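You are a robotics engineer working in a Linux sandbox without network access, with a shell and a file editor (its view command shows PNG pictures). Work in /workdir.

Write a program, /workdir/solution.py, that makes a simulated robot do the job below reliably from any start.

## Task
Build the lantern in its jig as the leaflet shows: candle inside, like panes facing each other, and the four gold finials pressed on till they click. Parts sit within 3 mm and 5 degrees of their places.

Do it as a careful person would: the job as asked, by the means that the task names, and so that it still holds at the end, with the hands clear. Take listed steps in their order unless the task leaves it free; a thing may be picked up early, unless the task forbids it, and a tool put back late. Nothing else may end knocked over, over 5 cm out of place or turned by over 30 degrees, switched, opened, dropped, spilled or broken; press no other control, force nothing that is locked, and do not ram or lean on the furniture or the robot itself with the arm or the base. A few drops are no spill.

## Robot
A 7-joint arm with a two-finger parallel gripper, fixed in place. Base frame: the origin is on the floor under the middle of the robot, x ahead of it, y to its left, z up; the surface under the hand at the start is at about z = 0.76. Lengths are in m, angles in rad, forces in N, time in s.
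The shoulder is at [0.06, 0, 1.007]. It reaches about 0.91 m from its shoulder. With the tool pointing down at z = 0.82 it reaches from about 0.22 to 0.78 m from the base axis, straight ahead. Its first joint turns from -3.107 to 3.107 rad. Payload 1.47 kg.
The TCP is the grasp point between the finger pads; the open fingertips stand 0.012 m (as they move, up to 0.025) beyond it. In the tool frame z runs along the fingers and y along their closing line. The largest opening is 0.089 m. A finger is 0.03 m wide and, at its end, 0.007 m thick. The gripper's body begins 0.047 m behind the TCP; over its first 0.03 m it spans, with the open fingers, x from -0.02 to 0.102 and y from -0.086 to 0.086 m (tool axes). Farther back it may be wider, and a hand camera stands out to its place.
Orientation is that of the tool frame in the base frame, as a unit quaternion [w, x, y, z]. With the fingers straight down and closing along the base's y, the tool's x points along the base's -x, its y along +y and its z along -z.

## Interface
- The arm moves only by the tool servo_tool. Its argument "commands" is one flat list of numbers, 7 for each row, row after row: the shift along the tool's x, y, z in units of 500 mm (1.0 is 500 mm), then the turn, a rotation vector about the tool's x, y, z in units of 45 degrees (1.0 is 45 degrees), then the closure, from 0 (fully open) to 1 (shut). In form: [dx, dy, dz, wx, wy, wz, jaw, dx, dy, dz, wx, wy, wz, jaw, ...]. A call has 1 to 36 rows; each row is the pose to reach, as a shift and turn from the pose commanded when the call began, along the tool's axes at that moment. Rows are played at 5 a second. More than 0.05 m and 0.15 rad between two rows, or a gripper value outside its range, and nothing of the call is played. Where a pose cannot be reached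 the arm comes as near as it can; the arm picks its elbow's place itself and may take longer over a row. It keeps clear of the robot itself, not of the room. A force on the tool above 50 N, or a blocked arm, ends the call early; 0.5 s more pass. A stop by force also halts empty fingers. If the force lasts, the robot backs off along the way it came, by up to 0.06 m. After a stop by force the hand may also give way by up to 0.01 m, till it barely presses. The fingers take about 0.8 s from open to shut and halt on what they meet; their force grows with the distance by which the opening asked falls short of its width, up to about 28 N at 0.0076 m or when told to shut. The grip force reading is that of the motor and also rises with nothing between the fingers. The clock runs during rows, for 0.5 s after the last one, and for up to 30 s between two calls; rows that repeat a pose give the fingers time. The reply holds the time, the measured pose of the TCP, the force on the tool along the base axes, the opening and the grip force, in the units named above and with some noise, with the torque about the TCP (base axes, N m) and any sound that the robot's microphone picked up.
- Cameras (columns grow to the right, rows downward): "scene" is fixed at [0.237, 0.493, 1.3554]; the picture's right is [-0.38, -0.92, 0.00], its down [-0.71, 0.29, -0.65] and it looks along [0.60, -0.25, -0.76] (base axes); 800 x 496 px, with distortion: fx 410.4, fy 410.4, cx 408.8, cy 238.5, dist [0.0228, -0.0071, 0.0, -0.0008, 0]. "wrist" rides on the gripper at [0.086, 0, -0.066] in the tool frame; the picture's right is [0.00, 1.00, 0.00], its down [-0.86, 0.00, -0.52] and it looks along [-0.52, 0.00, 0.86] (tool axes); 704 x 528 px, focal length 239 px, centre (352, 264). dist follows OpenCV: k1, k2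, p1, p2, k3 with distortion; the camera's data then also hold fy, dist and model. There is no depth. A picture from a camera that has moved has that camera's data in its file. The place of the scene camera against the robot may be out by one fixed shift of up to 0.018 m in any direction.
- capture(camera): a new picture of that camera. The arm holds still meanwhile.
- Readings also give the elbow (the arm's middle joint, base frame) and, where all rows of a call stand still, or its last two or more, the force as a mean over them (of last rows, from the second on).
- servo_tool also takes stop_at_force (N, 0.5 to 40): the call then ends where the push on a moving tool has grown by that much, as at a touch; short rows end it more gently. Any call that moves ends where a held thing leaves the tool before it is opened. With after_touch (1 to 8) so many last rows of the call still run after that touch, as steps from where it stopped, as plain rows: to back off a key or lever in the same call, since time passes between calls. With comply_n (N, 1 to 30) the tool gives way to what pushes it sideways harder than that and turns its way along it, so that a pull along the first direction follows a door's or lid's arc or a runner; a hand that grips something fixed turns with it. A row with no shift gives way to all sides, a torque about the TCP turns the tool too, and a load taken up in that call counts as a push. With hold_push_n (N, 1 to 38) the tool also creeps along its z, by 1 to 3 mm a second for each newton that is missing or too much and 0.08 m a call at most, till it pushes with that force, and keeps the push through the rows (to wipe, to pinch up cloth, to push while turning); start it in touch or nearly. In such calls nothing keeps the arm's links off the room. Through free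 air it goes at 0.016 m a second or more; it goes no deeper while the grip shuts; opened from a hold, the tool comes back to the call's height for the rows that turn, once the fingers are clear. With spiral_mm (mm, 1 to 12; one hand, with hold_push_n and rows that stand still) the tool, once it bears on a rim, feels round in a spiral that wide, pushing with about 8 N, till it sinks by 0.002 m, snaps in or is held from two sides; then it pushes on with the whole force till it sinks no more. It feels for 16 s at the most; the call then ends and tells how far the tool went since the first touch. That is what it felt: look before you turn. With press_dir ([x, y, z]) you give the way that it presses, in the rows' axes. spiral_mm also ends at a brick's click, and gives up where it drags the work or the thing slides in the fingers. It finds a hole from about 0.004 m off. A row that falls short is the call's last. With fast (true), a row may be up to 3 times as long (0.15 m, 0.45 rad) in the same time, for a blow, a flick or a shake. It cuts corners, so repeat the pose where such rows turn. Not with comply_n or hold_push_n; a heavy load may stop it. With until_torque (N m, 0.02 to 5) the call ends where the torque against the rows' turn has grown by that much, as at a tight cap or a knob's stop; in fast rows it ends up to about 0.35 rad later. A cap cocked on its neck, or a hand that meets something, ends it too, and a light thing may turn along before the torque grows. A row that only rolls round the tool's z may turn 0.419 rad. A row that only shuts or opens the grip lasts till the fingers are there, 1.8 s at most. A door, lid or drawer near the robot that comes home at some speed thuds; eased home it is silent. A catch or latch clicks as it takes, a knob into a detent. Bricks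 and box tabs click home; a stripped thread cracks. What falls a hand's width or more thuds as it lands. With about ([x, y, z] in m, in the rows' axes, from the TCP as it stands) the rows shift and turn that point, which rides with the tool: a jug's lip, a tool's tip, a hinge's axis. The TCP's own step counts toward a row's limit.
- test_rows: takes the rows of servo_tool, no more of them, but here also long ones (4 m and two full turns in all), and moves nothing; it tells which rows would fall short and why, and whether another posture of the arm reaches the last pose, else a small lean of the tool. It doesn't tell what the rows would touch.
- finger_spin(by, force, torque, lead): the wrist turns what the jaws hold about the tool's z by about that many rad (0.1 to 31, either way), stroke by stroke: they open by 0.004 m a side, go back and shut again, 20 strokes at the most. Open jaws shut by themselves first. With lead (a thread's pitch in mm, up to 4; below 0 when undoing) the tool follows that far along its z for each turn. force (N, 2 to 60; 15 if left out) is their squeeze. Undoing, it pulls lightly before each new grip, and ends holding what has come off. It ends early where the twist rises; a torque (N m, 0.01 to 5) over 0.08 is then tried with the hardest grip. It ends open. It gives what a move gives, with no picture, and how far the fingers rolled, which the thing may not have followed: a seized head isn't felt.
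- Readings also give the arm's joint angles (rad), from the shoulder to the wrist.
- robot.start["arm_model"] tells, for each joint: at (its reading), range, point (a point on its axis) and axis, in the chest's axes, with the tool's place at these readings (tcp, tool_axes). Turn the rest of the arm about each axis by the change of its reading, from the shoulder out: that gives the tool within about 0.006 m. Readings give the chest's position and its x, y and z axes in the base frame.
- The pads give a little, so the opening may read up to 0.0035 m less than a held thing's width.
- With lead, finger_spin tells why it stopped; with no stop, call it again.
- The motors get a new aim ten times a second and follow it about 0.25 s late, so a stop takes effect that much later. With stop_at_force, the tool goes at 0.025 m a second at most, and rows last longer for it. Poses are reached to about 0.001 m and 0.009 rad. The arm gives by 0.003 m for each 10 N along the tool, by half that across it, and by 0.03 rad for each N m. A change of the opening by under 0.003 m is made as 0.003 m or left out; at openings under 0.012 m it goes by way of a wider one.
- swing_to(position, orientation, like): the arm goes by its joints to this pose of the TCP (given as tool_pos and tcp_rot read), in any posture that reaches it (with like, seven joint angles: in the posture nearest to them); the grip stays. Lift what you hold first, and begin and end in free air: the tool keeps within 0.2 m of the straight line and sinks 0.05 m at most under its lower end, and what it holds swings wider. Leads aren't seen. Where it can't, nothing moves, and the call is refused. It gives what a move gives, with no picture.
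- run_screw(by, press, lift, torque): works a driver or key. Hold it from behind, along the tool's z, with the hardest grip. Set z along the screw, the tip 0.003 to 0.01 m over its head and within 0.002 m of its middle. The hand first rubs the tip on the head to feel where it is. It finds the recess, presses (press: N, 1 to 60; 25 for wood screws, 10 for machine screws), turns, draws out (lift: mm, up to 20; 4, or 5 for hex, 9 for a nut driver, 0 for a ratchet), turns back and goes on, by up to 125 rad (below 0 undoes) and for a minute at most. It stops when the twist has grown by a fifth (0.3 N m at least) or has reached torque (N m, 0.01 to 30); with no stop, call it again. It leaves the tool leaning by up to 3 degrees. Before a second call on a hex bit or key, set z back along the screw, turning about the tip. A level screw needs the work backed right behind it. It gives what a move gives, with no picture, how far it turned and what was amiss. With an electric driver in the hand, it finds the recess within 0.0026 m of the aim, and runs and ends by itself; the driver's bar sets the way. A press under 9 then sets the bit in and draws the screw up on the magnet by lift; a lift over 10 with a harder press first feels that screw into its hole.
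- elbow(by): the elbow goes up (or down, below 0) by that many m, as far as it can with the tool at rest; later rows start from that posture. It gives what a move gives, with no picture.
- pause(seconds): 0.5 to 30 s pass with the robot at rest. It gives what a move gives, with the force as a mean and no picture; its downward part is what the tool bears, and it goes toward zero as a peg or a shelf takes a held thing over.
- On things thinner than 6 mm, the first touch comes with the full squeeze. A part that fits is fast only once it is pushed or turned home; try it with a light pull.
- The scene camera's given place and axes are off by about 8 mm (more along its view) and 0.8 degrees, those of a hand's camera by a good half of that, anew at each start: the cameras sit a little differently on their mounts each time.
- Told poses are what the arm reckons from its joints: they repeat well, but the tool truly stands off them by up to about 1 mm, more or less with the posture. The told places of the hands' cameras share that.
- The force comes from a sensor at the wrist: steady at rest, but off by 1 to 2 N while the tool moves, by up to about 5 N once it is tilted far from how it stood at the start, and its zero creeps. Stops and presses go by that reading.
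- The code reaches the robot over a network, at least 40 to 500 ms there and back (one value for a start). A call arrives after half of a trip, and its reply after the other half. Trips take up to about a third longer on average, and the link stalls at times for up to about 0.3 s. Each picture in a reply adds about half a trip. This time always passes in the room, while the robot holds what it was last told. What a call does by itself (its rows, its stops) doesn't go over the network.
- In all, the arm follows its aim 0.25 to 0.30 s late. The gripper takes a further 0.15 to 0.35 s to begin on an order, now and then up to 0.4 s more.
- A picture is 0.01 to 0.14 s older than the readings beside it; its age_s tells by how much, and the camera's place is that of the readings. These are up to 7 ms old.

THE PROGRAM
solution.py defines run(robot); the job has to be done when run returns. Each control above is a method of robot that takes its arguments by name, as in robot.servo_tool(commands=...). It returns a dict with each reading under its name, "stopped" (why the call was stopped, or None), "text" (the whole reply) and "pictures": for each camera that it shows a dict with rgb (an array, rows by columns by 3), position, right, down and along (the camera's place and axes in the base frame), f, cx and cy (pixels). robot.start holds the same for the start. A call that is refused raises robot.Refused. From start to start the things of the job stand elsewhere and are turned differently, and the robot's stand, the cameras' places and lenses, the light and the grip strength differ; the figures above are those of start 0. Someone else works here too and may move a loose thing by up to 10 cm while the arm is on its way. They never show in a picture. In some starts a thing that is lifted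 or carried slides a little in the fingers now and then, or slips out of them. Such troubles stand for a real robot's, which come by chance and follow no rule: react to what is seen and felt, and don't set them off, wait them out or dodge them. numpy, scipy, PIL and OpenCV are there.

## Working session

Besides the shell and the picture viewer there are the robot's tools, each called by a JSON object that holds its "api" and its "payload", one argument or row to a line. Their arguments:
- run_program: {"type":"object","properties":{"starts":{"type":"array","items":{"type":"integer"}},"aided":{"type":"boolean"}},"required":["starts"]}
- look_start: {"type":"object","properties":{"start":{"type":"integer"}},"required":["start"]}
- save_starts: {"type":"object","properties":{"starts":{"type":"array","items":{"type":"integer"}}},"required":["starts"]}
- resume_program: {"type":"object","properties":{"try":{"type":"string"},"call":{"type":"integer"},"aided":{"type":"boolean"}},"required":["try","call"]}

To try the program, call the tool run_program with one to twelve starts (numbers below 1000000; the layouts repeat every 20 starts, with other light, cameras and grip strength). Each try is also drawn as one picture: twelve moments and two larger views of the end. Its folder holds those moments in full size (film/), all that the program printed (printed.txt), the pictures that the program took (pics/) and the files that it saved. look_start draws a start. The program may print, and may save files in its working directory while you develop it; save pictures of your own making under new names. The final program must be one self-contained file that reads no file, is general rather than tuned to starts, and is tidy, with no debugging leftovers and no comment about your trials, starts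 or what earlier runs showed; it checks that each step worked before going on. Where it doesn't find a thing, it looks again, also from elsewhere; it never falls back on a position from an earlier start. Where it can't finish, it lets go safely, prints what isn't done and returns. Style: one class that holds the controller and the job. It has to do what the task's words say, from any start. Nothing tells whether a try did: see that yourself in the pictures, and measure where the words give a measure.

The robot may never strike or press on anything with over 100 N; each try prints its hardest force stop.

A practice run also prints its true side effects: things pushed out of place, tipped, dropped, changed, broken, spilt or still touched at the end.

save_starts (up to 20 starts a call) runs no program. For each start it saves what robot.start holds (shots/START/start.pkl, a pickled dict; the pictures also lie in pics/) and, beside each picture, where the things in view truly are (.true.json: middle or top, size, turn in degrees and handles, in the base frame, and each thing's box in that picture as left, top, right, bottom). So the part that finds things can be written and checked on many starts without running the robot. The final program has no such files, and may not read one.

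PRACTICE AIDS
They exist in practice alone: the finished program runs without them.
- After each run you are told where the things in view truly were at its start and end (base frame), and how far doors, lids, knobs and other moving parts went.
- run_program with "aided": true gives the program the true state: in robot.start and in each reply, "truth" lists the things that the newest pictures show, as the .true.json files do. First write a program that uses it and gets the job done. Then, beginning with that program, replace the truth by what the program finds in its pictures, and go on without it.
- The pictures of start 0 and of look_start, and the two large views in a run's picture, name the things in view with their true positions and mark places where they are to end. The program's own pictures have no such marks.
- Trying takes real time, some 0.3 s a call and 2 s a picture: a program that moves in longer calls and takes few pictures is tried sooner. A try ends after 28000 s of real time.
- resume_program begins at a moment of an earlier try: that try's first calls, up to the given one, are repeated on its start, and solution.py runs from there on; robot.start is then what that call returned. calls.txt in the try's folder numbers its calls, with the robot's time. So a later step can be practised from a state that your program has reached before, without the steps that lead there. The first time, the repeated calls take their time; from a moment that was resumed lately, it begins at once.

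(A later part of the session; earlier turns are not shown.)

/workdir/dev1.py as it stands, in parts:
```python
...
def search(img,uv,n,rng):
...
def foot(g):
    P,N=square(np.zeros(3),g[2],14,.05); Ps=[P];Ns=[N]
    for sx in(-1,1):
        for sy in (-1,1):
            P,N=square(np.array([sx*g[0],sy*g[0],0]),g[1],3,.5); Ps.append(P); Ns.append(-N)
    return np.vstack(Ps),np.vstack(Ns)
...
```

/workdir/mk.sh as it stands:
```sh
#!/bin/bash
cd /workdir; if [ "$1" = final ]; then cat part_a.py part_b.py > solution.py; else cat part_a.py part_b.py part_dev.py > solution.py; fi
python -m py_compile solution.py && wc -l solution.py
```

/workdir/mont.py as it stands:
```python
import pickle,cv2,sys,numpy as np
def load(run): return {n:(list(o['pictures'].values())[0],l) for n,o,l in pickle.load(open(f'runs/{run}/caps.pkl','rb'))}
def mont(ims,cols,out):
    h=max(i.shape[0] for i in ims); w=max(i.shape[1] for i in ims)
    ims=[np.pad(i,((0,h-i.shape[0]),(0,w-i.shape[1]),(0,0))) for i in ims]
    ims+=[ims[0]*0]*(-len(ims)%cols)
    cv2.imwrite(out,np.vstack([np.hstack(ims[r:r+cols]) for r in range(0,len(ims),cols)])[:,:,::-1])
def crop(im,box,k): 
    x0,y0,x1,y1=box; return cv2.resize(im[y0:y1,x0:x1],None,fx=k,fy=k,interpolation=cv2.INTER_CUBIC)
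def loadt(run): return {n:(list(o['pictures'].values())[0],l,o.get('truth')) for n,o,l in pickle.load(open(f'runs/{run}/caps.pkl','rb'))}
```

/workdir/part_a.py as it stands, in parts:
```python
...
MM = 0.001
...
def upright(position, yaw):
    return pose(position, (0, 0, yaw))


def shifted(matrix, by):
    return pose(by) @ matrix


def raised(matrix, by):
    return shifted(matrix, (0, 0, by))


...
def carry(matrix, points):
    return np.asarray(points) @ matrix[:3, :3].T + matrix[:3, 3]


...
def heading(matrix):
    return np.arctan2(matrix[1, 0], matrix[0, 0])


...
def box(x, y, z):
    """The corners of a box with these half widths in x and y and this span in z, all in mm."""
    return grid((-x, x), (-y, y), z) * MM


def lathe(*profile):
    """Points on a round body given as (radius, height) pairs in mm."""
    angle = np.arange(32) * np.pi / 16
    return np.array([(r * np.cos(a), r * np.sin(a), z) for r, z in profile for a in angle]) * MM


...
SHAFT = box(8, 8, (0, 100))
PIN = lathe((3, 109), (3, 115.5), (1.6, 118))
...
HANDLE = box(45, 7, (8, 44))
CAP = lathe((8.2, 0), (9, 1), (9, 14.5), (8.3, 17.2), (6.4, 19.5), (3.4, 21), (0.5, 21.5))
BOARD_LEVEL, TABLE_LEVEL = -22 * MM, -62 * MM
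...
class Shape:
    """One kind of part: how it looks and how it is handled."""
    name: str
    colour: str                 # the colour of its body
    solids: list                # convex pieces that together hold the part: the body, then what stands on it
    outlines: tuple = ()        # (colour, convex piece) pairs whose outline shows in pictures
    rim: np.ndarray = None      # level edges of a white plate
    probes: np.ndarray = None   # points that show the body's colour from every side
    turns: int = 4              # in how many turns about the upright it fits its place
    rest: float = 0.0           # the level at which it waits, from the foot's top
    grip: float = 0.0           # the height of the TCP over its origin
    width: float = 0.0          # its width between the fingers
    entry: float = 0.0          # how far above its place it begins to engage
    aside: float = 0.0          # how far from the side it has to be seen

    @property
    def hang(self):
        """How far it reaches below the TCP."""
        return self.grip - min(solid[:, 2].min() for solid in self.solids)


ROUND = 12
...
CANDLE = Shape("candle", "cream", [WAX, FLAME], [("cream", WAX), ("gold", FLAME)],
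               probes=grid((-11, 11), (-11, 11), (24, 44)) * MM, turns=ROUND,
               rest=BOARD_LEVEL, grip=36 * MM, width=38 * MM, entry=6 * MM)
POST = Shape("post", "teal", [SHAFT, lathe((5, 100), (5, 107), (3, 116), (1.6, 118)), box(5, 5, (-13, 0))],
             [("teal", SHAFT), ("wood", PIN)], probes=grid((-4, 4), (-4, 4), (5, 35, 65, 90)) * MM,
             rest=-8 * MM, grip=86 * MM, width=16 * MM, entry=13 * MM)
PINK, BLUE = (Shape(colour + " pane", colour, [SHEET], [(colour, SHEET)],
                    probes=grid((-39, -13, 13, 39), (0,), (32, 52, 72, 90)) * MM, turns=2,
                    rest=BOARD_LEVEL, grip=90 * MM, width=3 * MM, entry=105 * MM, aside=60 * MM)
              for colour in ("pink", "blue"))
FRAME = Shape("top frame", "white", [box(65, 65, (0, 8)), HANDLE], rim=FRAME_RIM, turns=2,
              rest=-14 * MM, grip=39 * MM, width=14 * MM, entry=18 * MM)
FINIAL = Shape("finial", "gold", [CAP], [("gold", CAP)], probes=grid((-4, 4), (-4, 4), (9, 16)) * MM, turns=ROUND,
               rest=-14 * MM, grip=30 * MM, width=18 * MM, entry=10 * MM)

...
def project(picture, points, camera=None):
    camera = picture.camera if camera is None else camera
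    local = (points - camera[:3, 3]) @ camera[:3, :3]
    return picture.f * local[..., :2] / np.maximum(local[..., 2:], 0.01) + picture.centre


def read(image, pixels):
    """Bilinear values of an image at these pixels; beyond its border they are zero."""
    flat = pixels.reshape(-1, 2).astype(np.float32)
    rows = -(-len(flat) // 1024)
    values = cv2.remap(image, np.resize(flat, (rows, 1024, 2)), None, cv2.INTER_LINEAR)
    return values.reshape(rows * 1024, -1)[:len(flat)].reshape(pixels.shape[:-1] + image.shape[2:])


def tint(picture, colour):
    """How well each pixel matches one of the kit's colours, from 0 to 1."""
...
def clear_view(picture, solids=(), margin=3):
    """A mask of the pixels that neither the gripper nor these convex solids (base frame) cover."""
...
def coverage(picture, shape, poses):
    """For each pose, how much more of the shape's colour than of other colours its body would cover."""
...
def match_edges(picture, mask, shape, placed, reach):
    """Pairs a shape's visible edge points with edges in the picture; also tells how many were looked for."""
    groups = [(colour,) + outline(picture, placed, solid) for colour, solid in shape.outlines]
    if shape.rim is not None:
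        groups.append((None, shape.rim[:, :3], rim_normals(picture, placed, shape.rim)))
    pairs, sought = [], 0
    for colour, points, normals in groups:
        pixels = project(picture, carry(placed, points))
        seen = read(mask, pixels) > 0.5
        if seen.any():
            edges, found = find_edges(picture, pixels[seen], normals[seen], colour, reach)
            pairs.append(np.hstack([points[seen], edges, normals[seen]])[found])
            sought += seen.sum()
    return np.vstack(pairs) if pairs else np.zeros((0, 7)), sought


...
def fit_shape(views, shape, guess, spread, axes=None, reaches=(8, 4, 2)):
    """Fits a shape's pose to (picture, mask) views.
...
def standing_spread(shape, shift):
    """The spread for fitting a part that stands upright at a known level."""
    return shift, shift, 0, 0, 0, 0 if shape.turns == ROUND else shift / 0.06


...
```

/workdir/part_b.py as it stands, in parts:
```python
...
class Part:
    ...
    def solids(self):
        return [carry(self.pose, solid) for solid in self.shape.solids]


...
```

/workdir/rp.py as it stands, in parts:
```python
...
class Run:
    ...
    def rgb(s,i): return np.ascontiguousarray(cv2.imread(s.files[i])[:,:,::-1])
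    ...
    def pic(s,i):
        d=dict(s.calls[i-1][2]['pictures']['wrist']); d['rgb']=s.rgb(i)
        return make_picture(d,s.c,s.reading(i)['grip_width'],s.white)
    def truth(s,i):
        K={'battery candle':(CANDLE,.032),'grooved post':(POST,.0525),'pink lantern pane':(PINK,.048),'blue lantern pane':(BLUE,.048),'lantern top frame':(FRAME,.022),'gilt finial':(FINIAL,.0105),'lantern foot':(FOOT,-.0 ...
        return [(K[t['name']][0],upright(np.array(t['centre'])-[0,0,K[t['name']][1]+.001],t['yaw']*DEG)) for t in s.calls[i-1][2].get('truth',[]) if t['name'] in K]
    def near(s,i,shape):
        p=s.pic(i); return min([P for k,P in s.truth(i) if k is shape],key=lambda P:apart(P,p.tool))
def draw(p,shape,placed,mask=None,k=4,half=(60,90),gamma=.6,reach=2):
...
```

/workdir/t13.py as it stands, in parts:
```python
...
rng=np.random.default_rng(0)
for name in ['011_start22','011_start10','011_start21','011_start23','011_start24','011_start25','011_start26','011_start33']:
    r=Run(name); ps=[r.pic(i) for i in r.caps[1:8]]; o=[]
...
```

View /workdir/v/a.png

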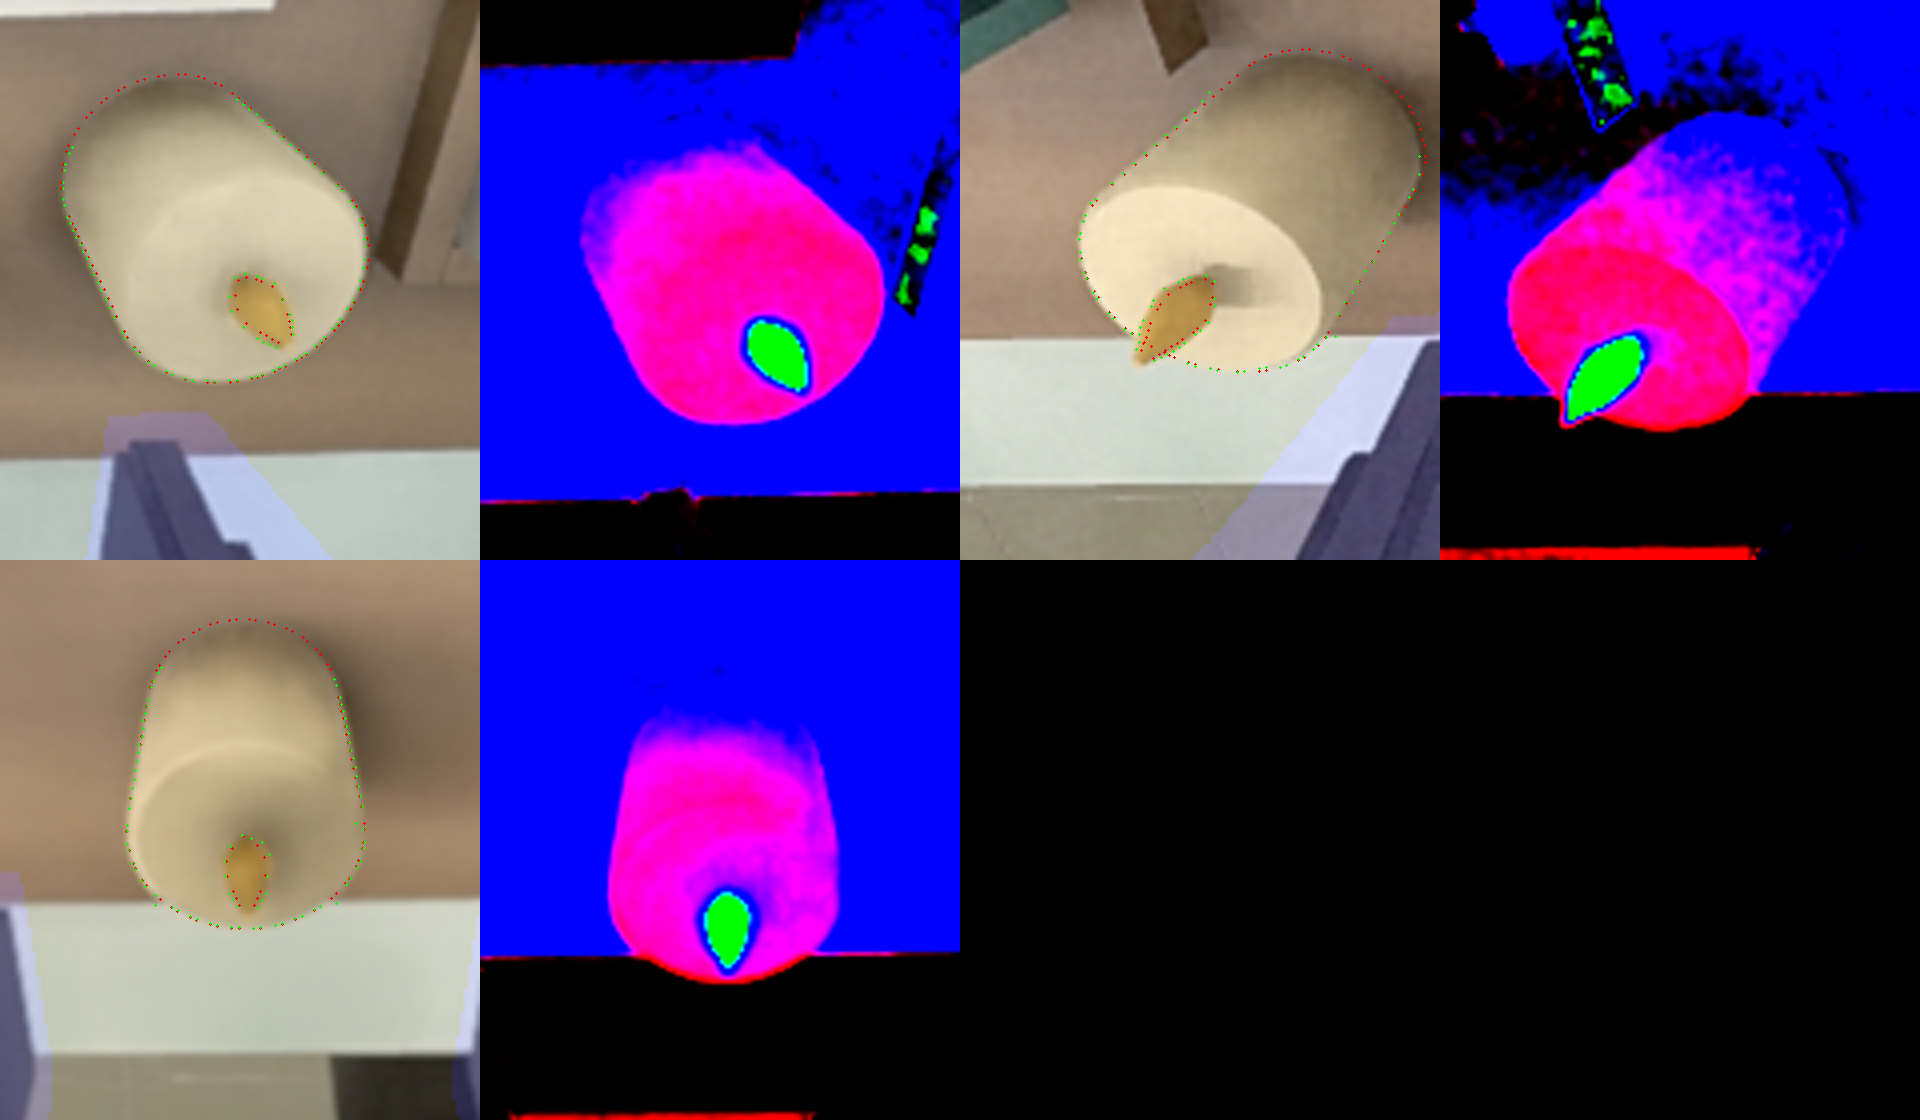

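```bash
cd /workdir && for s in 10 21 23 24 25 26 33; do echo == $s; awk '/====/{p=($0~/pane/); if(p)printf "\n%s %s %s %s %s: ",$6,$9,$11,$13,$3} p&&/ measure /{match($0,/ERR \[[^]]*\]/); printf "M%s ",substr($0,RSTART+4,RLENGTH-4)} p&&/watch_load/{match($0,/ERR \[[^]]*\]/); printf "%s",substr($0,RSTART+4,RLENGTH-4)}' runs/011_start$s/log.txt | tr -s ' ' | cut -c1-170; done
```

```text
== 10

pink 0 89 -90 p178]: M[ 0.7 -0.2 -0.6] [ 0. 0.4 -0.8][-0.1 0.6 -0.8]
blue 0 -90 0 p203]: M[ 0.4 0.3 -0.6] [ 0.3 0. -0.7][-0.2 0.6 -0.5]
blue 0 -90 0 p227]: M[ 0.2 0.1 -0.6] [-0. 0.4 -1.1][-0.1 0.4 -0.5]
pink 0 -90 -90 p251]: M[-2.2 -2.2 -0.6] [ 0.3 -1.7 -1. ][ 0.1 -1.8 -0.8][-0.2 -2.2 -1.3]
== 21

pink 0 90 90 p154]: M[-0.4 -0.4 -0.5] [ 0. -1.1 3.3][ 0.4 -0.3 3.3]
blue 0 -90 -0 p178]: M[ 0.1 -0.4 -0.5] [-0.4 -1.1 -0.6][-0. -1.1 -0.3]
blue 0 -90 -0 p203]: M[-0.1 -0.7 -0.5] [-0.1 -0.3 2.5][ 0.3 -1.2 1.9]
pink 0 -90 90 p227]: M[-0. -0.7 -0.5] [-0.5 -1.4 5.3][-0.3 -0.9 -1.1]
== 23

pink 0 89 90 p156]: M[ 0.6 -0.2 -0.8] [ 0.1 -0. -0.8][ 0.2 -0.2 -0.8][-0. 0.2 -0.9]
blue 0 -90 -0 p182]: M[ 0.8 1.8 -0.8] [-1.3 -0.2 -1.1][-2.1 0. -0.6][-1.7 0.1 -1. ][-1.9 0.2 -1.1]
blue 0 -90 -0 p211]: M[ 0.2 -0.2 -0.8] [ 0.9 0.3 -1.1][ 0.9 -0.6 -0.5]
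pink 0 -90 90 p235]: M[ 0.5 1.2 -0.8] [ 0.5 -1.3 -0.8][ 0.4 -1. -0.8]
== 24

pink 0 89 90 p173]: M[-0.1 -0. -0.9] [-0.1 -0. -1.2][ 0.1 0.5 -0.7]
blue 0 -90 -0 p197]: M[ 0.6 2.2 -0.9] [-3.2 0.4 -1. ][-2.7 0. -0.6][-2.3 0.4 -0.9][-2.5 -0.1 -0.9]
blue 0 -90 -0 p226]: M[ 0.5 1.6 -0.9] [-2. 0.1 -1.3][-2. -0.1 -0.9][-2.2 0.1 -1.4]
pink 0 -90 90 p252]: M[ 2.3 2.1 -0.9] [-2. -2. -1.][-2.9 -2.8 -0.8][-2.6 -2.4 -1.1][-2.9 -2.5 -1. ][-2.3 -2.1 -1.7][-2.3 -2.3 -1. ][-2.3 -2.4 -1.3][-2.8 -2.4 -1.3][-2.3 -
== 25

pink 0 -91 -90 p160]: M[-3. -2.7 -1.1] [ -0.8 -2.6 -45.8][ -0.8 -2.6 -45.8][ -0.9 -3.3 -45.6]
blue 0 -90 0 p186]: M[-0.2 0.5 -1.1] [-0.8 -0.8 -1.6][-1.7 0.2 -1.3]
blue 0 90 0 p209]: M[-0.3 0.2 -1.1] [ 0.3 0.1 -1.2][-0.2 -0.1 -1.7]
pink 0 89 -90 p233]: M[-0.2 -0. -1.1] [-0.7 -0. 1.7][-0.3 -0.3 1.1]
== 26

pink 0 89 90 p158]: M[ 0.5 -0.5 -1.7] [-0. -0.4 -2. ][-0.2 -0.3 -2. ]
blue 0 -90 -0 p182]: M[ 1. 1.4 -1.7] [-2.1 -0.2 -2.2][-1.3 0.3 -2. ][-1.7 0.4 -2.1]
blue 20 -90 -0 p209]: M[ 0.6 -1. -1.7] [ 0.2 0. -1. ][ 0.3 -0.3 -1.4]
pink 0 -91 90 p233]: M[ 0.8 -0. -1.7] [ 0.4 -1. -1.6][ 0.6 -0.9 -1.7]
== 33

pink 0 -90 90 p156]: M[ 3.1 3.3 -1.1] [-2. -1.3 -0.9][-1.9 -2.1 -0.6][-2.1 -1.1 -0.7][-0.6 -1.8 -0.6][-0.1 -2. -0.6][ 0.1 -1.9 -1.1][-0.1 -1.1 -0.6]
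blue 0 -90 -0 p193]: M[ 0.9 2.5 -1.1] [-2.1 1.3 -0.7][-2. 1.7 -1.5][-1.7 1.4 -1.6]
blue 0 90 -0 p220]: M[ 0.7 0.6 -1.1] [-0.3 0.5 -0.7][ 0.7 0.9 -1. ]
pink 0 89 90 p244]: M[ 0.6 0.3 -1.1] [ 0.4 0.6 -1.1][-0.5 0.5 -0.8][-0.2 0.7 -0.9]
```

```bash
cd /workdir && grep -A1 '==== pink' runs/011_start33/log.txt | head -2 | cut -c1-200; grep -A1 '==== pink' runs/011_start25/log.txt | head -2 | cut -c1-200;  python - <<'EOF'
from rp import *
ims=[]
for n,i0,k in (('011_start33',156,PINK),('011_start25',160,PINK),('011_start24',252,PINK),('011_start24',197,BLUE)):
    r=Run(n); i=min(c for c in r.caps if c>i0); p=r.pic(i); P=r.near(i,k); 
    fit=fit_shape([(p,clear_view(p))],k,P,standing_spread(k,4*MM)); print(n,i,fit.share,fit.matched,(fit.pose-P)[:3,3]*1e3)
    ims.append(draw(p,k,P,half=(80,100),k=4,reach=4))
    t=tint(p,k.colour); c=project(p,carry(P,k.solids[0])).mean(0).astype(int)
    ims.append(crop(np.dstack([(t*255).astype(np.uint8)]*3),(c[0]-80,c[1]-100,c[0]+80,c[1]+100),2))
mont(ims[0::2]+ims[1::2],4,'v/a.png'); im=cv2.imread('v/a.png'); cv2.imwrite('v/a.png',cv2.resize(im[:1200],None,fx=.78,fy=.78,interpolation=cv2.INTER_AREA))
EOF
```

```text
[156 t272 p156] plan ==== pink pane lean 0 pick -90 place 90
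[160 t279 p160] measure ERR [ 3.1  3.3 -1.1] true yaw -90.0 tilt 0 joints [-0.199, 0.038, -0.25, 2.037, 0.014, 1.07, 1.121]
[160 t288 p160] plan ==== pink pane lean 0 pick -91 place -90
[164 t295 p164] measure ERR [-3.  -2.7 -1.1] true yaw -90.0 tilt 0 joints [-0.134, 0.185, -0.29, 1.862, 0.063, 1.105, 1.133]
011_start33 160 0.39655172413793105 23 [2.55 2.69 0.  ]
011_start25 164 0.559322033898305 33 [-0.37 -0.06  0.  ]
011_start24 256 0.5172413793103449 30 [1.33 1.06 0.  ]
011_start24 202 0.603448275862069 35 [0.6  2.15 0.  ]
```

View /workdir/v/a.png

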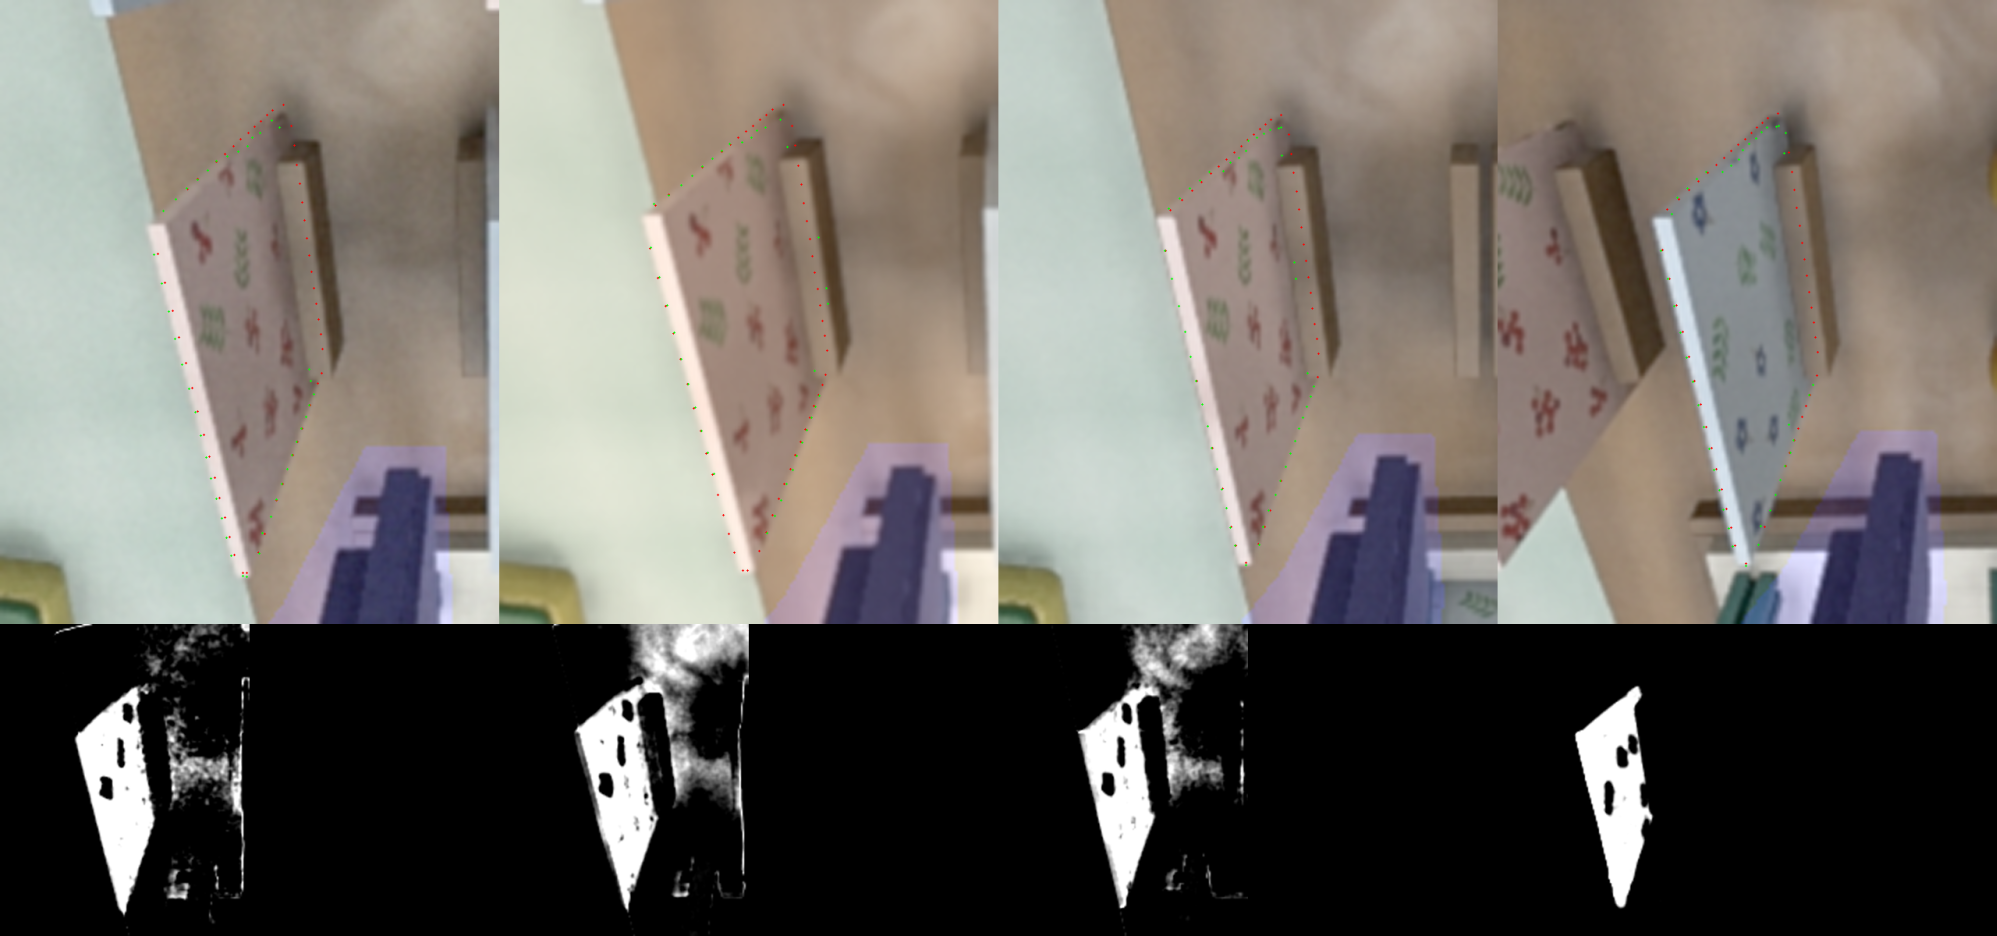

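```bash
cd /workdir && awk '/==== pink/{n++} n==2' runs/011_start24/log.txt | head -22 | cut -c1-150; python - <<'EOF'
from rp import *
ims=[]
for n,i0,k in (('011_start24',256,PINK),('011_start25',164,PINK),('011_start33',160,PINK),('011_start21',231,PINK)):
    r=Run(n); cs=[c for c in r.caps if c>i0][:3]
    for i in cs:
        im=(255*(r.rgb(i)/255)**.7).astype(np.uint8); im=crop(im,(312,150,392,470),2.6).copy(); cv2.putText(im,str(i),(5,20),0,.7,(255,0,0),2); ims.append(im)
mont(ims,12,'v/a.png');im=cv2.imread('v/a.png'); cv2.imwrite('v/a.png',cv2.resize(im,None,fx=.8,fy=.8,interpolation=cv2.INTER_AREA))
EOF
```

```text
[252 t423 p252] plan ==== pink pane lean 0 pick -90 place 90
[256 t430 p256] measure ERR [ 2.3  2.1 -0.9] true yaw -90.0 tilt 0 joints [-0.066, -0.073, -0.168, 2.157, -0.016, 1.058, 1.342]
[261 t439 p260] pick w 0.0027
      fit pink pane d [-0. -0. -0.] [ 0. -0. -0.] n 0 s 0.00
[266 t447 p266] watch_load slide 0 [-0.4 -2.5 89.7] [ 0.3  0.  -1.2] ERR [-2. -2. -1.] true yaw 90.0 tilt 1
[267 t450 p266] descend h 117.0 F [0.0, -0.1, -0.6] T [0.01, 0.0, 0.01]
      fit pink pane d [-0. -0.  0.] [-0.  0. -0.] n 0 s 0.00
[269 t452 p269] watch_load slide 0 [-0.4 -2.5 89.7] [ 0.3  0.  -1.2] ERR [-2.9 -2.8 -0.8] true yaw 90.0 tilt 1
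      fit foot d [0.2 0.2 0. ] [0. 0. 0.] n 33 s 1.00
      fit pink pane d [0. 0. 0.] [ 0. -0.  0.] n 0 s 0.00
[271 t453 p271] watch_load slide 0 [-0.4 -2.5 89.7] [ 0.3  0.  -1.2] ERR [-2.6 -2.4 -1.1] true yaw 89.0 tilt 0
      fit foot d [0.4 0.1 0. ] [ 0.  0. -0.] n 29 s 1.00
[274 t458 p271] descend h 100.0 F [-0.5, -0.2, 0.2] T [0.02, -0.1, -0.01] STUCK
      fit pink pane d [-0.  -0.8  0. ] [-0.3  0.  -1. ] n 4 s 0.13
[275 t458 p275] watch_load slide 0 [-0.4 -2.5 89.7] [ 0.3  0.  -1.2] ERR [-2.9 -2.5 -1. ] true yaw 88.0 tilt 1
      fit pink pane d [-0.  -0.5  0. ] [-0.  -0.  -1.5] n 3 s 0.10
[277 t460 p277] watch_load slide 0 [-0.4 -2.5 89.7] [ 0.3  0.  -1.2] ERR [-2.3 -2.1 -1.7] true yaw 88.0 tilt 1
      fit foot d [0.3 0.2 0. ] [ 0.   0.  -0.1] n 31 s 1.00
[280 t466 p277] descend h 100.0 F [-0.1, 0.2, 1.2] T [0.03, -0.08, -0.01] STUCK
      fit pink pane d [-0.  -0.5  0. ] [-0.1  0.  -1.3] n 6 s 0.20
[281 t466 p281] watch_load slide 0 [-0.4 -2.5 89.7] [ 0.3  0.  -1.2] ERR [-2.3 -2.3 -1. ] true yaw 89.0 tilt 0
      fit pink pane d [-0.  -0.7  0. ] [-0.3 -0.  -1. ] n 1 s 0.03
```

View /workdir/v/a.png

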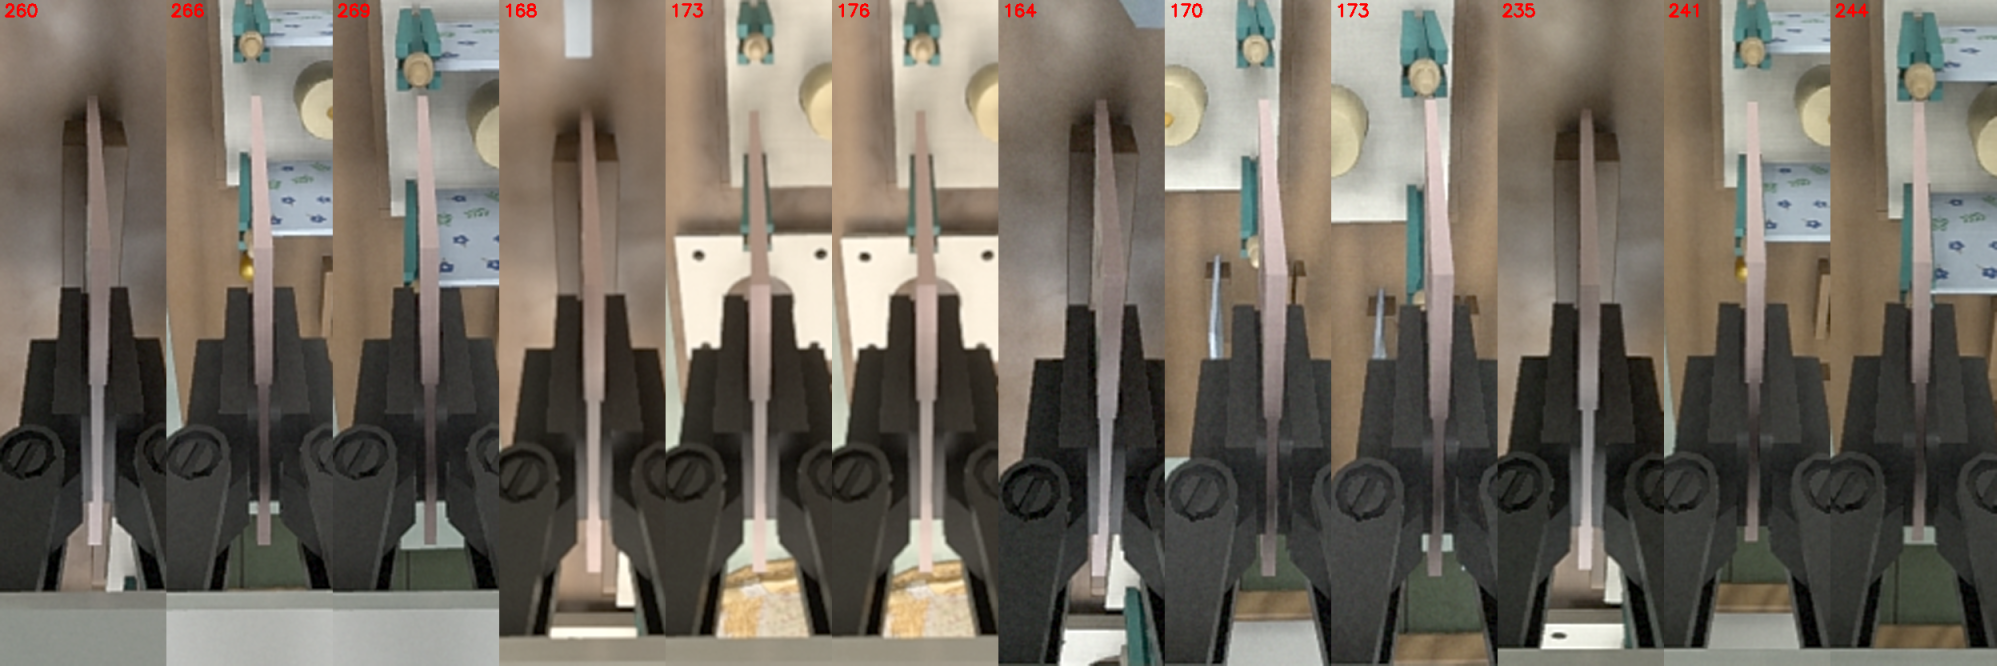

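```bash
cd /workdir && for s in 10 21 23 24 25 26 33; do awk '/====/{p=($0~/finial/)} p&&/ measure /{match($0,/ERR \[[^]]*\]/); printf "%s M%s ",$3,substr($0,RSTART+4,RLENGTH-4)} END{print ""}' runs/011_start$s/log.txt | tr -s ' ' | cut -c1-170; done; python - <<'EOF'
from rp import *
ims=[]
for n in ('011_start10','011_start23'):
    r=Run(n)
    L=open(f'runs/{n}/log.txt').read().split('==== finial')[1:]
    for l in L[1:]:
        i=int(re.search(r'p(\d+)\] measure',l)[1]); p=r.pic(i); P=r.near(i,FINIAL); k=FINIAL
        fit=fit_shape([(p,clear_view(p))],k,P,standing_spread(k,4*MM)); print(n,i,fit.share,fit.matched,(fit.pose-P)[:3,3]*1e3)
        ims.append(draw(p,k,P,half=(25,30),k=6,reach=4))
        t=tint(p,k.colour); c=project(p,carry(P,k.solids[0])).mean(0).astype(int)
        ims.append(crop(np.dstack([(t*255).astype(np.uint8)]*3),(c[0]-25,c[1]-30,c[0]+25,c[1]+30),6))
mont(ims[0::2]+ims[1::2],6,'v/a.png')
EOF
```

```text
p305] M[ 0.2 -0.1 -0.1] p337] M[ 0.2 0.1 -0.1] p370] M[-0. -0. -0.1] p402] M[ 2.1 -0.7 -0.1] 
p280] M[-0.3 -0.7 -0. ] p314] M[-0.3 -0.4 -0. ] p345] M[-0.2 -0.5 -0. ] p379] M[-0.4 -0.5 -0. ] 
p288] M[ 0.2 -0.3 -0.3] p320] M[ 0.3 0. -0.3] p351] M[-0. -0.2 -0.3] p383] M[ 0.7 -0.5 -0.3] 
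p335] M[-0.1 0.3 -0.4] p369] M[-0.4 0.2 -0.4] p401] M[-0.2 0.6 -0.4] p432] M[ 0. 0.2 -0.4] 
p288] M[-0.6 0. -0.6] p323] M[ 0.9 -0.3 -0.6] p355] M[-0.6 0.1 -0.6] p393] M[-0.5 -0.1 -0.6] 
p284] M[ 0.2 0.1 -1.2] p316] M[ 0.2 -0.5 -1.2] p351] M[ 0.2 -0.2 -1.2] p383] M[ 0.3 -0.2 -1.2] 
p298] M[ 0.3 0.6 -0.6] p332] M[ 0.7 0.7 -0.6] p364] M[ 0.5 0.6 -0.6] p395] M[ 0.7 0.4 -0.6] 
011_start10 337 0.75 30 [-0.42  0.04  0.  ]
011_start10 370 0.7 28 [-0.46 -0.01  0.  ]
011_start10 402 0.45 18 [ 1.2  -0.58  0.  ]
011_start23 320 0.725 29 [-0.09  0.03  0.  ]
011_start23 351 0.675 27 [-0.39 -0.24  0.  ]
011_start23 383 0.55 22 [ 0.35 -0.53  0.  ]
```

View /workdir/v/a.png

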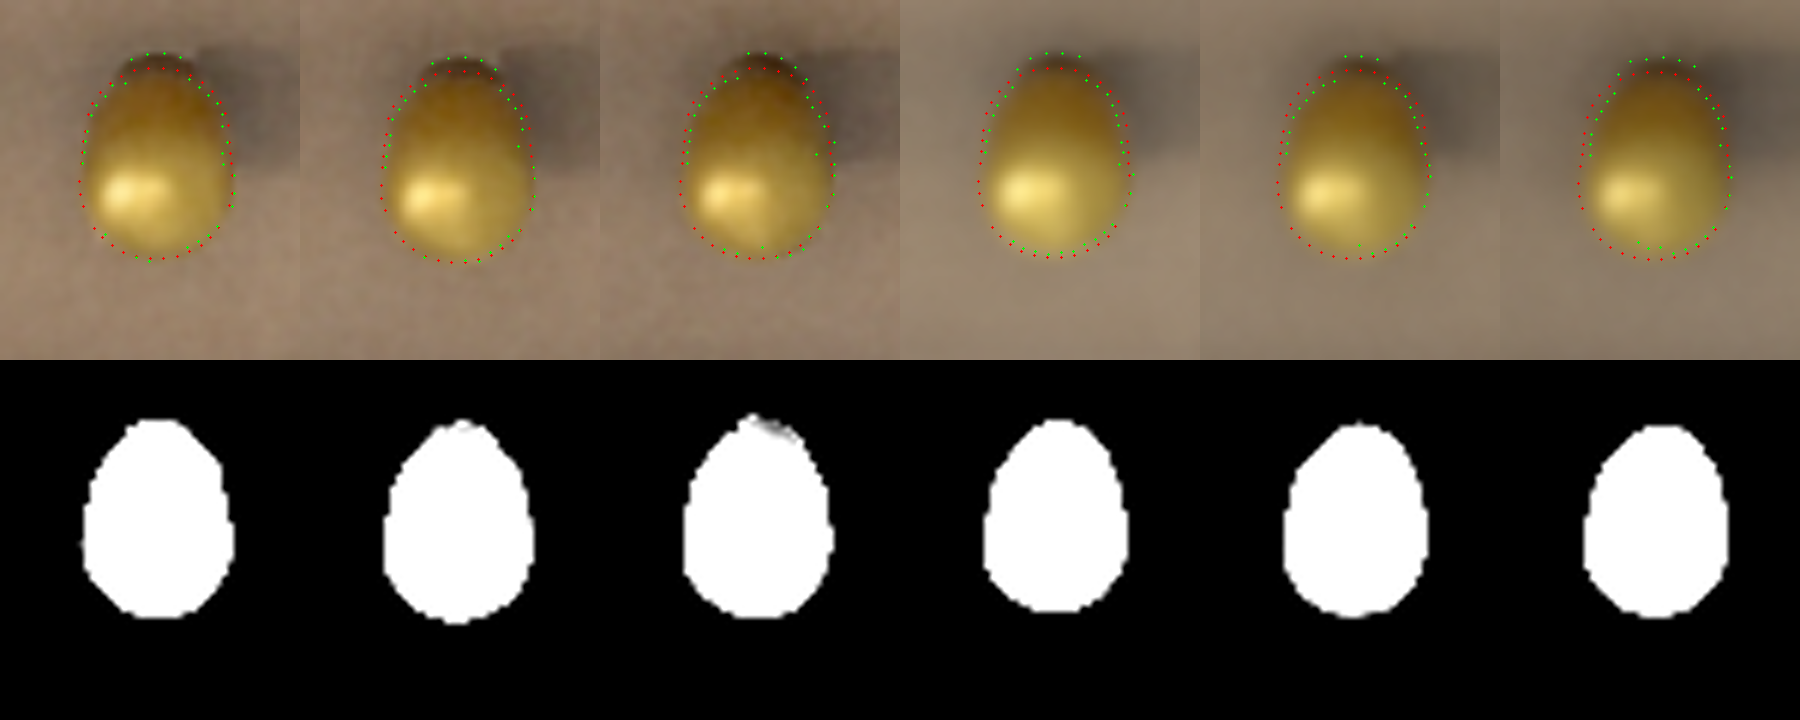

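```bash
cd /workdir && cat > mkds2.py <<'EOF'
from rp import *
import glob
SH={s.name:s for s in (CANDLE,POST,PINK,BLUE,FRAME,FINIAL)}
OFF={'candle': .032, 'post': .0525, 'pink pane': .048, 'blue pane': .048, 'top frame': .022, 'finial': .0105}
def pack(p): return dict(rgb=p.rgb.astype(np.float16),told=p.told,camera=p.camera,tool=p.tool,f=p.f,centre=p.centre,opening=p.opening,white=p.white)
for batch in sys.argv[1:]:
  DS=[]
  for d in sorted(glob.glob(f'runs/{batch}_start*')):
    n=d.split('/')[1]; L=open(d+'/log.txt').read().split('\n')
    if not any('====' in l for l in L): continue
    r=Run(n); dz=r.foot[2,3]-.821
    for l in L:
        if '====' in l: k=SH[l.split('==== ')[1].split(' lean')[0]]; seen=0
        m=re.search(r'p(\d+)\] (measure|watch_load|shows)',l)
        if not m or 'ERR' not in l: continue
        i=int(m[1]); p=r.pic(i)
        ref=p.tool[:3,3]-(0,0,k.grip+(0 if m[2]=='watch_load' else .065))
        P=raised(min([Q for kk,Q in r.truth(i) if kk is k],key=lambda Q:np.linalg.norm(Q[:3,3]-ref)),dz)
        if m[2]=='watch_load':
            seen+=1
            if seen>2: continue
            turns=[P@upright((0,0,0),a*2*np.pi/k.turns) for a in range(k.turns)]
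            P=upright(P[:3,3],heading(p.tool))
        DS.append((n,i,m[2],k.name,pack(p),P))
  pickle.dump(DS,open(f'ds{batch}.pkl','wb')); print(len(DS))
EOF
python mkds2.py 011; cat > t14.py <<'EOF'
from part_a import *
import part_a,pickle,sys
np.set_printoptions(linewidth=220,suppress=True,precision=2)
SH={s.name:s for s in (CANDLE,POST,PINK,BLUE,FRAME,FINIAL)}
def unpack(d):
    p=SimpleNamespace(**d); p.rgb=p.rgb.astype(np.float32); p.tints={}; return p
def data(batch,stage,name):
    return [(n,i,SH[k],unpack(p),P) for n,i,st,k,p,P in pickle.load(open(f'ds{batch}.pkl','rb')) if st==stage and name in k]
def evaluate(D,shape=None,label=''):
    rng=np.random.default_rng(0); E=[];S=[]
    for n,i,k,p,P in D:
        k=shape or k; G=shifted(P,[*rng.normal(0,.0015,2),0]); v=[(p,clear_view(p))]
        f=fit_shape(v,k,G,standing_spread(k,4*MM)); E.append(((f.pose-P)[:3,3]@upright((0,0,0),heading(p.tool))[:3,:3])[:2]*1e3); S.append(f.share)
    E=np.array(E); print(f'{label:28s} mean',E.mean(0),'sd',E.std(0),'max',np.abs(E).max(0),'share',np.array([np.min(S),np.mean(S)]))
if __name__=='__main__':
    D=data('011','measure','finial'); evaluate(D,None,'now')
    for r in (9,8.6,8.3):
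        for z0 in (0,1.5):
            for top in (21.5,21):
                c=lathe((r-.8,z0),(r,z0+1),(r,14.5),(r-.7,17.2),(r-2.6,top-2),(3.2,top-.5),(.5,top))
                evaluate(D,Shape('f','gold',[c],[('gold',c)],turns=ROUND),f'r{r} z{z0} top{top}')
    for name in ('post','candle','frame','pane'): evaluate(data('011','measure',name),None,name)
EOF
python t14.py
```

```text
392
now                          mean [-0.13 -0.05] sd [0.5  0.36] max [1.13 0.74] share [0.45 0.68]
r9 z0 top21.5                mean [-0.13 -0.05] sd [0.5  0.36] max [1.13 0.74] share [0.45 0.68]
r9 z0 top21                  mean [-0.13 -0.05] sd [0.5  0.36] max [1.13 0.74] share [0.45 0.68]
r9 z1.5 top21.5              mean [ 0.08 -0.06] sd [0.36 0.37] max [0.74 0.84] share [0.53 0.73]
r9 z1.5 top21                mean [ 0.08 -0.06] sd [0.36 0.37] max [0.74 0.84] share [0.53 0.73]
r8.6 z0 top21.5              mean [-0.09 -0.06] sd [0.54 0.36] max [1.11 0.72] share [0.41 0.68]
r8.6 z0 top21                mean [-0.09 -0.06] sd [0.54 0.36] max [1.11 0.72] share [0.41 0.68]
r8.6 z1.5 top21.5            mean [ 0.12 -0.07] sd [0.38 0.36] max [0.73 0.8 ] share [0.48 0.73]
r8.6 z1.5 top21              mean [ 0.12 -0.07] sd [0.38 0.36] max [0.73 0.8 ] share [0.48 0.73]
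r8.3 z0 top21.5              mean [ 0.07 -0.04] sd [0.78 0.39] max [2.3 0.8] share [0.45 0.68]
r8.3 z0 top21                mean [ 0.07 -0.04] sd [0.78 0.39] max [2.3 0.8] share [0.45 0.68]
r8.3 z1.5 top21.5            mean [ 0.3  -0.07] sd [0.74 0.36] max [3.22 0.76] share [0.5  0.74]
r8.3 z1.5 top21              mean [ 0.3  -0.07] sd [0.74 0.36] max [3.22 0.76] share [0.5  0.74]
post                         mean [-0.49  0.06] sd [0.53 0.51] max [1.62 1.14] share [0.52 0.68]
candle                       mean [ 0.68 -0.01] sd [0.45 0.48] max [1.39 0.92] share [0.69 0.72]
frame                        mean [ 0.1  -0.11] sd [0.53 0.27] max [1.04 0.44] share [0.89 0.94]
pane                         mean [-0.58  0.37] sd [1.02 0.87] max [2.83 3.27] share [0.12 0.59]
```

```bash
cd /workdir && python - <<'EOF'
s=open('part_a.py').read()
def rep(a,b):
    global s
    assert s.count(a)==1,a
    s=s.replace(a,b)
rep("CAP = lathe((8.2, 0), (9, 1),","CAP = lathe((8.2, 1.5), (9, 2.5),")
rep('''    aside: float = 0.0          # how far from the side it has to be seen
''','''    leeway: float = 0.0         # how high it may stand and still be in
    skirt: float = -1.0         # the height up to which shade or a holder spoils its outline
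''')
rep("        seen = read(mask, pixels) > 0.5\n","        seen = (read(mask, pixels) > 0.5) & (points[:, 2] > shape.skirt)\n")
rep("entry=6 * MM)","entry=6 * MM, leeway=3.5 * MM)")
rep("entry=13 * MM)","entry=13 * MM, leeway=6 * MM)")
rep("entry=105 * MM, aside=60 * MM)","entry=105 * MM, leeway=36 * MM,\n                    skirt=25 * MM)")
rep("entry=18 * MM)","entry=18 * MM, leeway=4.5 * MM)")
rep("entry=10 * MM)","entry=10 * MM, leeway=5 * MM)")
open('part_a.py','w').write(s)
EOF
cat > t15.py <<'EOF'
from t14 import *
for name,ks,sk in (('post',[POST],(-1,5,30)),('candle',[CANDLE],(-1,5,20)),('pane',[PINK,BLUE],(-1,25,50))):
    D=data('011','measure',name)
    for v in sk:
        for k in ks: k.skirt=v*MM
        evaluate(D,None,f'{name} {v}')
for name in ('post','candle','pane','frame','finial'):
    o=[]
    for n,i,k,p,P in data('011','watch_load',name):
        S=np.arange(-12,37); poses=[raised(P,-s*MM) for s in S]; sc=coverage(p,k,poses)
        q=SimpleNamespace(**vars(p)); q.tints={k.colour:np.full(p.rgb.shape[:2],1.4,np.float32)}; area=coverage(q,k,poses)
        b=sc.argmax(); o.append(f'{S[b]}:{sc[b]/area[b]+.4:.2f}')
    print(name,' '.join(o))
EOF
python t15.py
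```

```text
post -1                      mean [-0.49  0.06] sd [0.53 0.51] max [1.62 1.14] share [0.52 0.68]
post 5                       mean [-0.01  0.06] sd [1.8  0.51] max [7.87 1.14] share [0.51 0.69]
post 30                      mean [-0.01  0.06] sd [1.79 0.51] max [7.82 1.13] share [0.46 0.66]
candle -1                    mean [ 0.68 -0.01] sd [0.45 0.48] max [1.39 0.92] share [0.69 0.72]
candle 5                     mean [0.74 0.  ] sd [0.44 0.48] max [1.44 0.9 ] share [0.85 0.91]
candle 20                    mean [0.75 0.01] sd [0.44 0.48] max [1.44 0.89] share [0.82 0.89]
pane -1                      mean [-0.58  0.37] sd [1.02 0.87] max [2.83 3.27] share [0.12 0.59]
pane 25                      mean [-0.25  0.01] sd [1.17 0.85] max [2.72 2.91] share [0.78 0.87]
pane 50                      mean [ 0.19 -0.07] sd [0.91 0.81] max [2.7  2.93] share [0.79 0.95]
post 0:0.91 0:0.86 1:0.92 0:0.91 2:0.91 1:0.90 2:0.90 1:0.91 0:0.89 0:0.86 -1:0.86 0:0.87 0:0.90 0:0.87 0:0.90 0:0.84 0:0.89 0:0.85 0:0.86 -1:0.88 1:0.91 0:0.87 0:0.92 0:0.86 -1:0.86 1:0.85 0:0.89 0:0.85 -1:0.86 0:0.86 0:0.88 0:0.85 0:0.89 0:0.88 0:0.88 -1:0.88 -1:0.90 -1:0.87 0:0.90 0:0.84 0:0.86 0:0.86 1:0.91 0:0.90 0:0.88 0:0.86 1:0.93 1:0.85 0:0.87 0:0.86 0:0.89 -1:0.87 -1:0.86 0:0.86 0:0.92 0:0.87
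candle 1:0.90 0:0.88 0:0.92 0:0.89 0:0.84 1:0.93 0:0.90 0:0.87 0:0.88 -1:0.90 0:0.81 1:0.90 0:0.89 0:0.94
pane 22:0.75 3:0.72 -4:0.75 -11:0.74 -5:0.77 -7:0.77 -2:0.72 0:0.75 -1:0.91 -1:0.82 -2:0.63 -3:0.61 -2:0.74 -1:0.64 0:0.80 0:0.78 -1:0.93 0:0.91 -1:0.78 -2:0.78 -1:0.77 -1:0.72 -1:0.88 0:0.93 1:0.83 3:0.84 -1:0.72 -1:0.76 -1:0.70 -1:0.73 -1:0.82 1:0.76 0:0.61 0:0.61 -7:0.64 -2:0.69 -1:0.73 -2:0.74 -3:0.64 1:0.71 1:0.91 0:0.89 -1:0.72 -1:0.74 -5:0.69 0:0.71 0:0.85 0:0.87 8:0.79 6:0.81 35:0.74 36:0.71 -1:0.76 0:0.73 1:0.85 10:0.90
frame -1:0.90 -1:0.92 -2:0.93 -1:0.94 -2:0.94 -1:0.94 -1:0.94 -1:0.94 -2:0.93 -1:0.91 -1:0.94 -1:0.93 -1:0.94 0:0.94
finial 0:0.80 1:0.82 1:0.81 1:0.82 1:0.83 1:0.83 1:0.83 2:0.84 0:0.79 0:0.77 0:0.79 1:0.80 1:0.82 1:0.80 1:0.82 1:0.81 1:0.77 2:0.79 2:0.77 1:0.77 1:0.81 2:0.80 1:0.79 1:0.77 1:0.77 1:0.74 0:0.76 1:0.74 1:0.77 0:0.77 2:0.79 1:0.75 0:0.76 0:0.74 0:0.75 -1:0.78 1:0.84 0:0.79 0:0.81 -1:0.79 0:0.82 1:0.80 1:0.78 1:0.78 2:0.84 1:0.79 2:0.85 2:0.80 -1:0.81 1:0.78 1:0.82 1:0.80 1:0.84 1:0.80 1:0.82 0:0.79
```

```bash
cd /workdir && cat > t16.py <<'EOF'
from t14 import *
import rp
from mont import mont
D=data('011','measure','post'); ims=[]
for n,i,k,p,P in D[::4][:6]:
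    ims.append(rp.draw(p,k,P,half=(32,70),k=6,reach=2))
mont(ims,6,'v/a.png'); im=cv2.imread('v/a.png'); cv2.imwrite('v/a.png',cv2.resize(im,None,fx=.85,fy=.85,interpolation=cv2.INTER_AREA))
for o,l in (([('teal',SHAFT)],'shaft'),([('teal',SHAFT),('wood',PIN)],'both'),([('teal',box(8,8,(1,100))),('wood',PIN)],'z1'),([('teal',box(8,8,(-1,100))),('wood',PIN)],'z-1'),([('teal',box(8,8,(0,101))),('wood',PIN)],'top101'),([('teal',box(8,8,(0,99))),('wood',PIN)],'top99')):
    evaluate(D,Shape('p','teal',[SHAFT],o),l)
EOF
python t16.py
```

```text
shaft                        mean [-0.35  0.07] sd [0.51 0.52] max [1.61 1.13] share [0.59 0.75]
both                         mean [-0.49  0.06] sd [0.53 0.51] max [1.62 1.14] share [0.52 0.68]
z1                           mean [-0.35  0.06] sd [0.61 0.52] max [1.59 1.14] share [0.53 0.68]
z-1                          mean [-0.68  0.06] sd [0.54 0.52] max [1.84 1.14] share [0.51 0.68]
top101                       mean [-0.23  0.07] sd [0.53 0.52] max [1.37 1.17] share [0.51 0.67]
top99                        mean [-0.75  0.06] sd [0.6  0.52] max [2.16 1.14] share [0.53 0.68]
```

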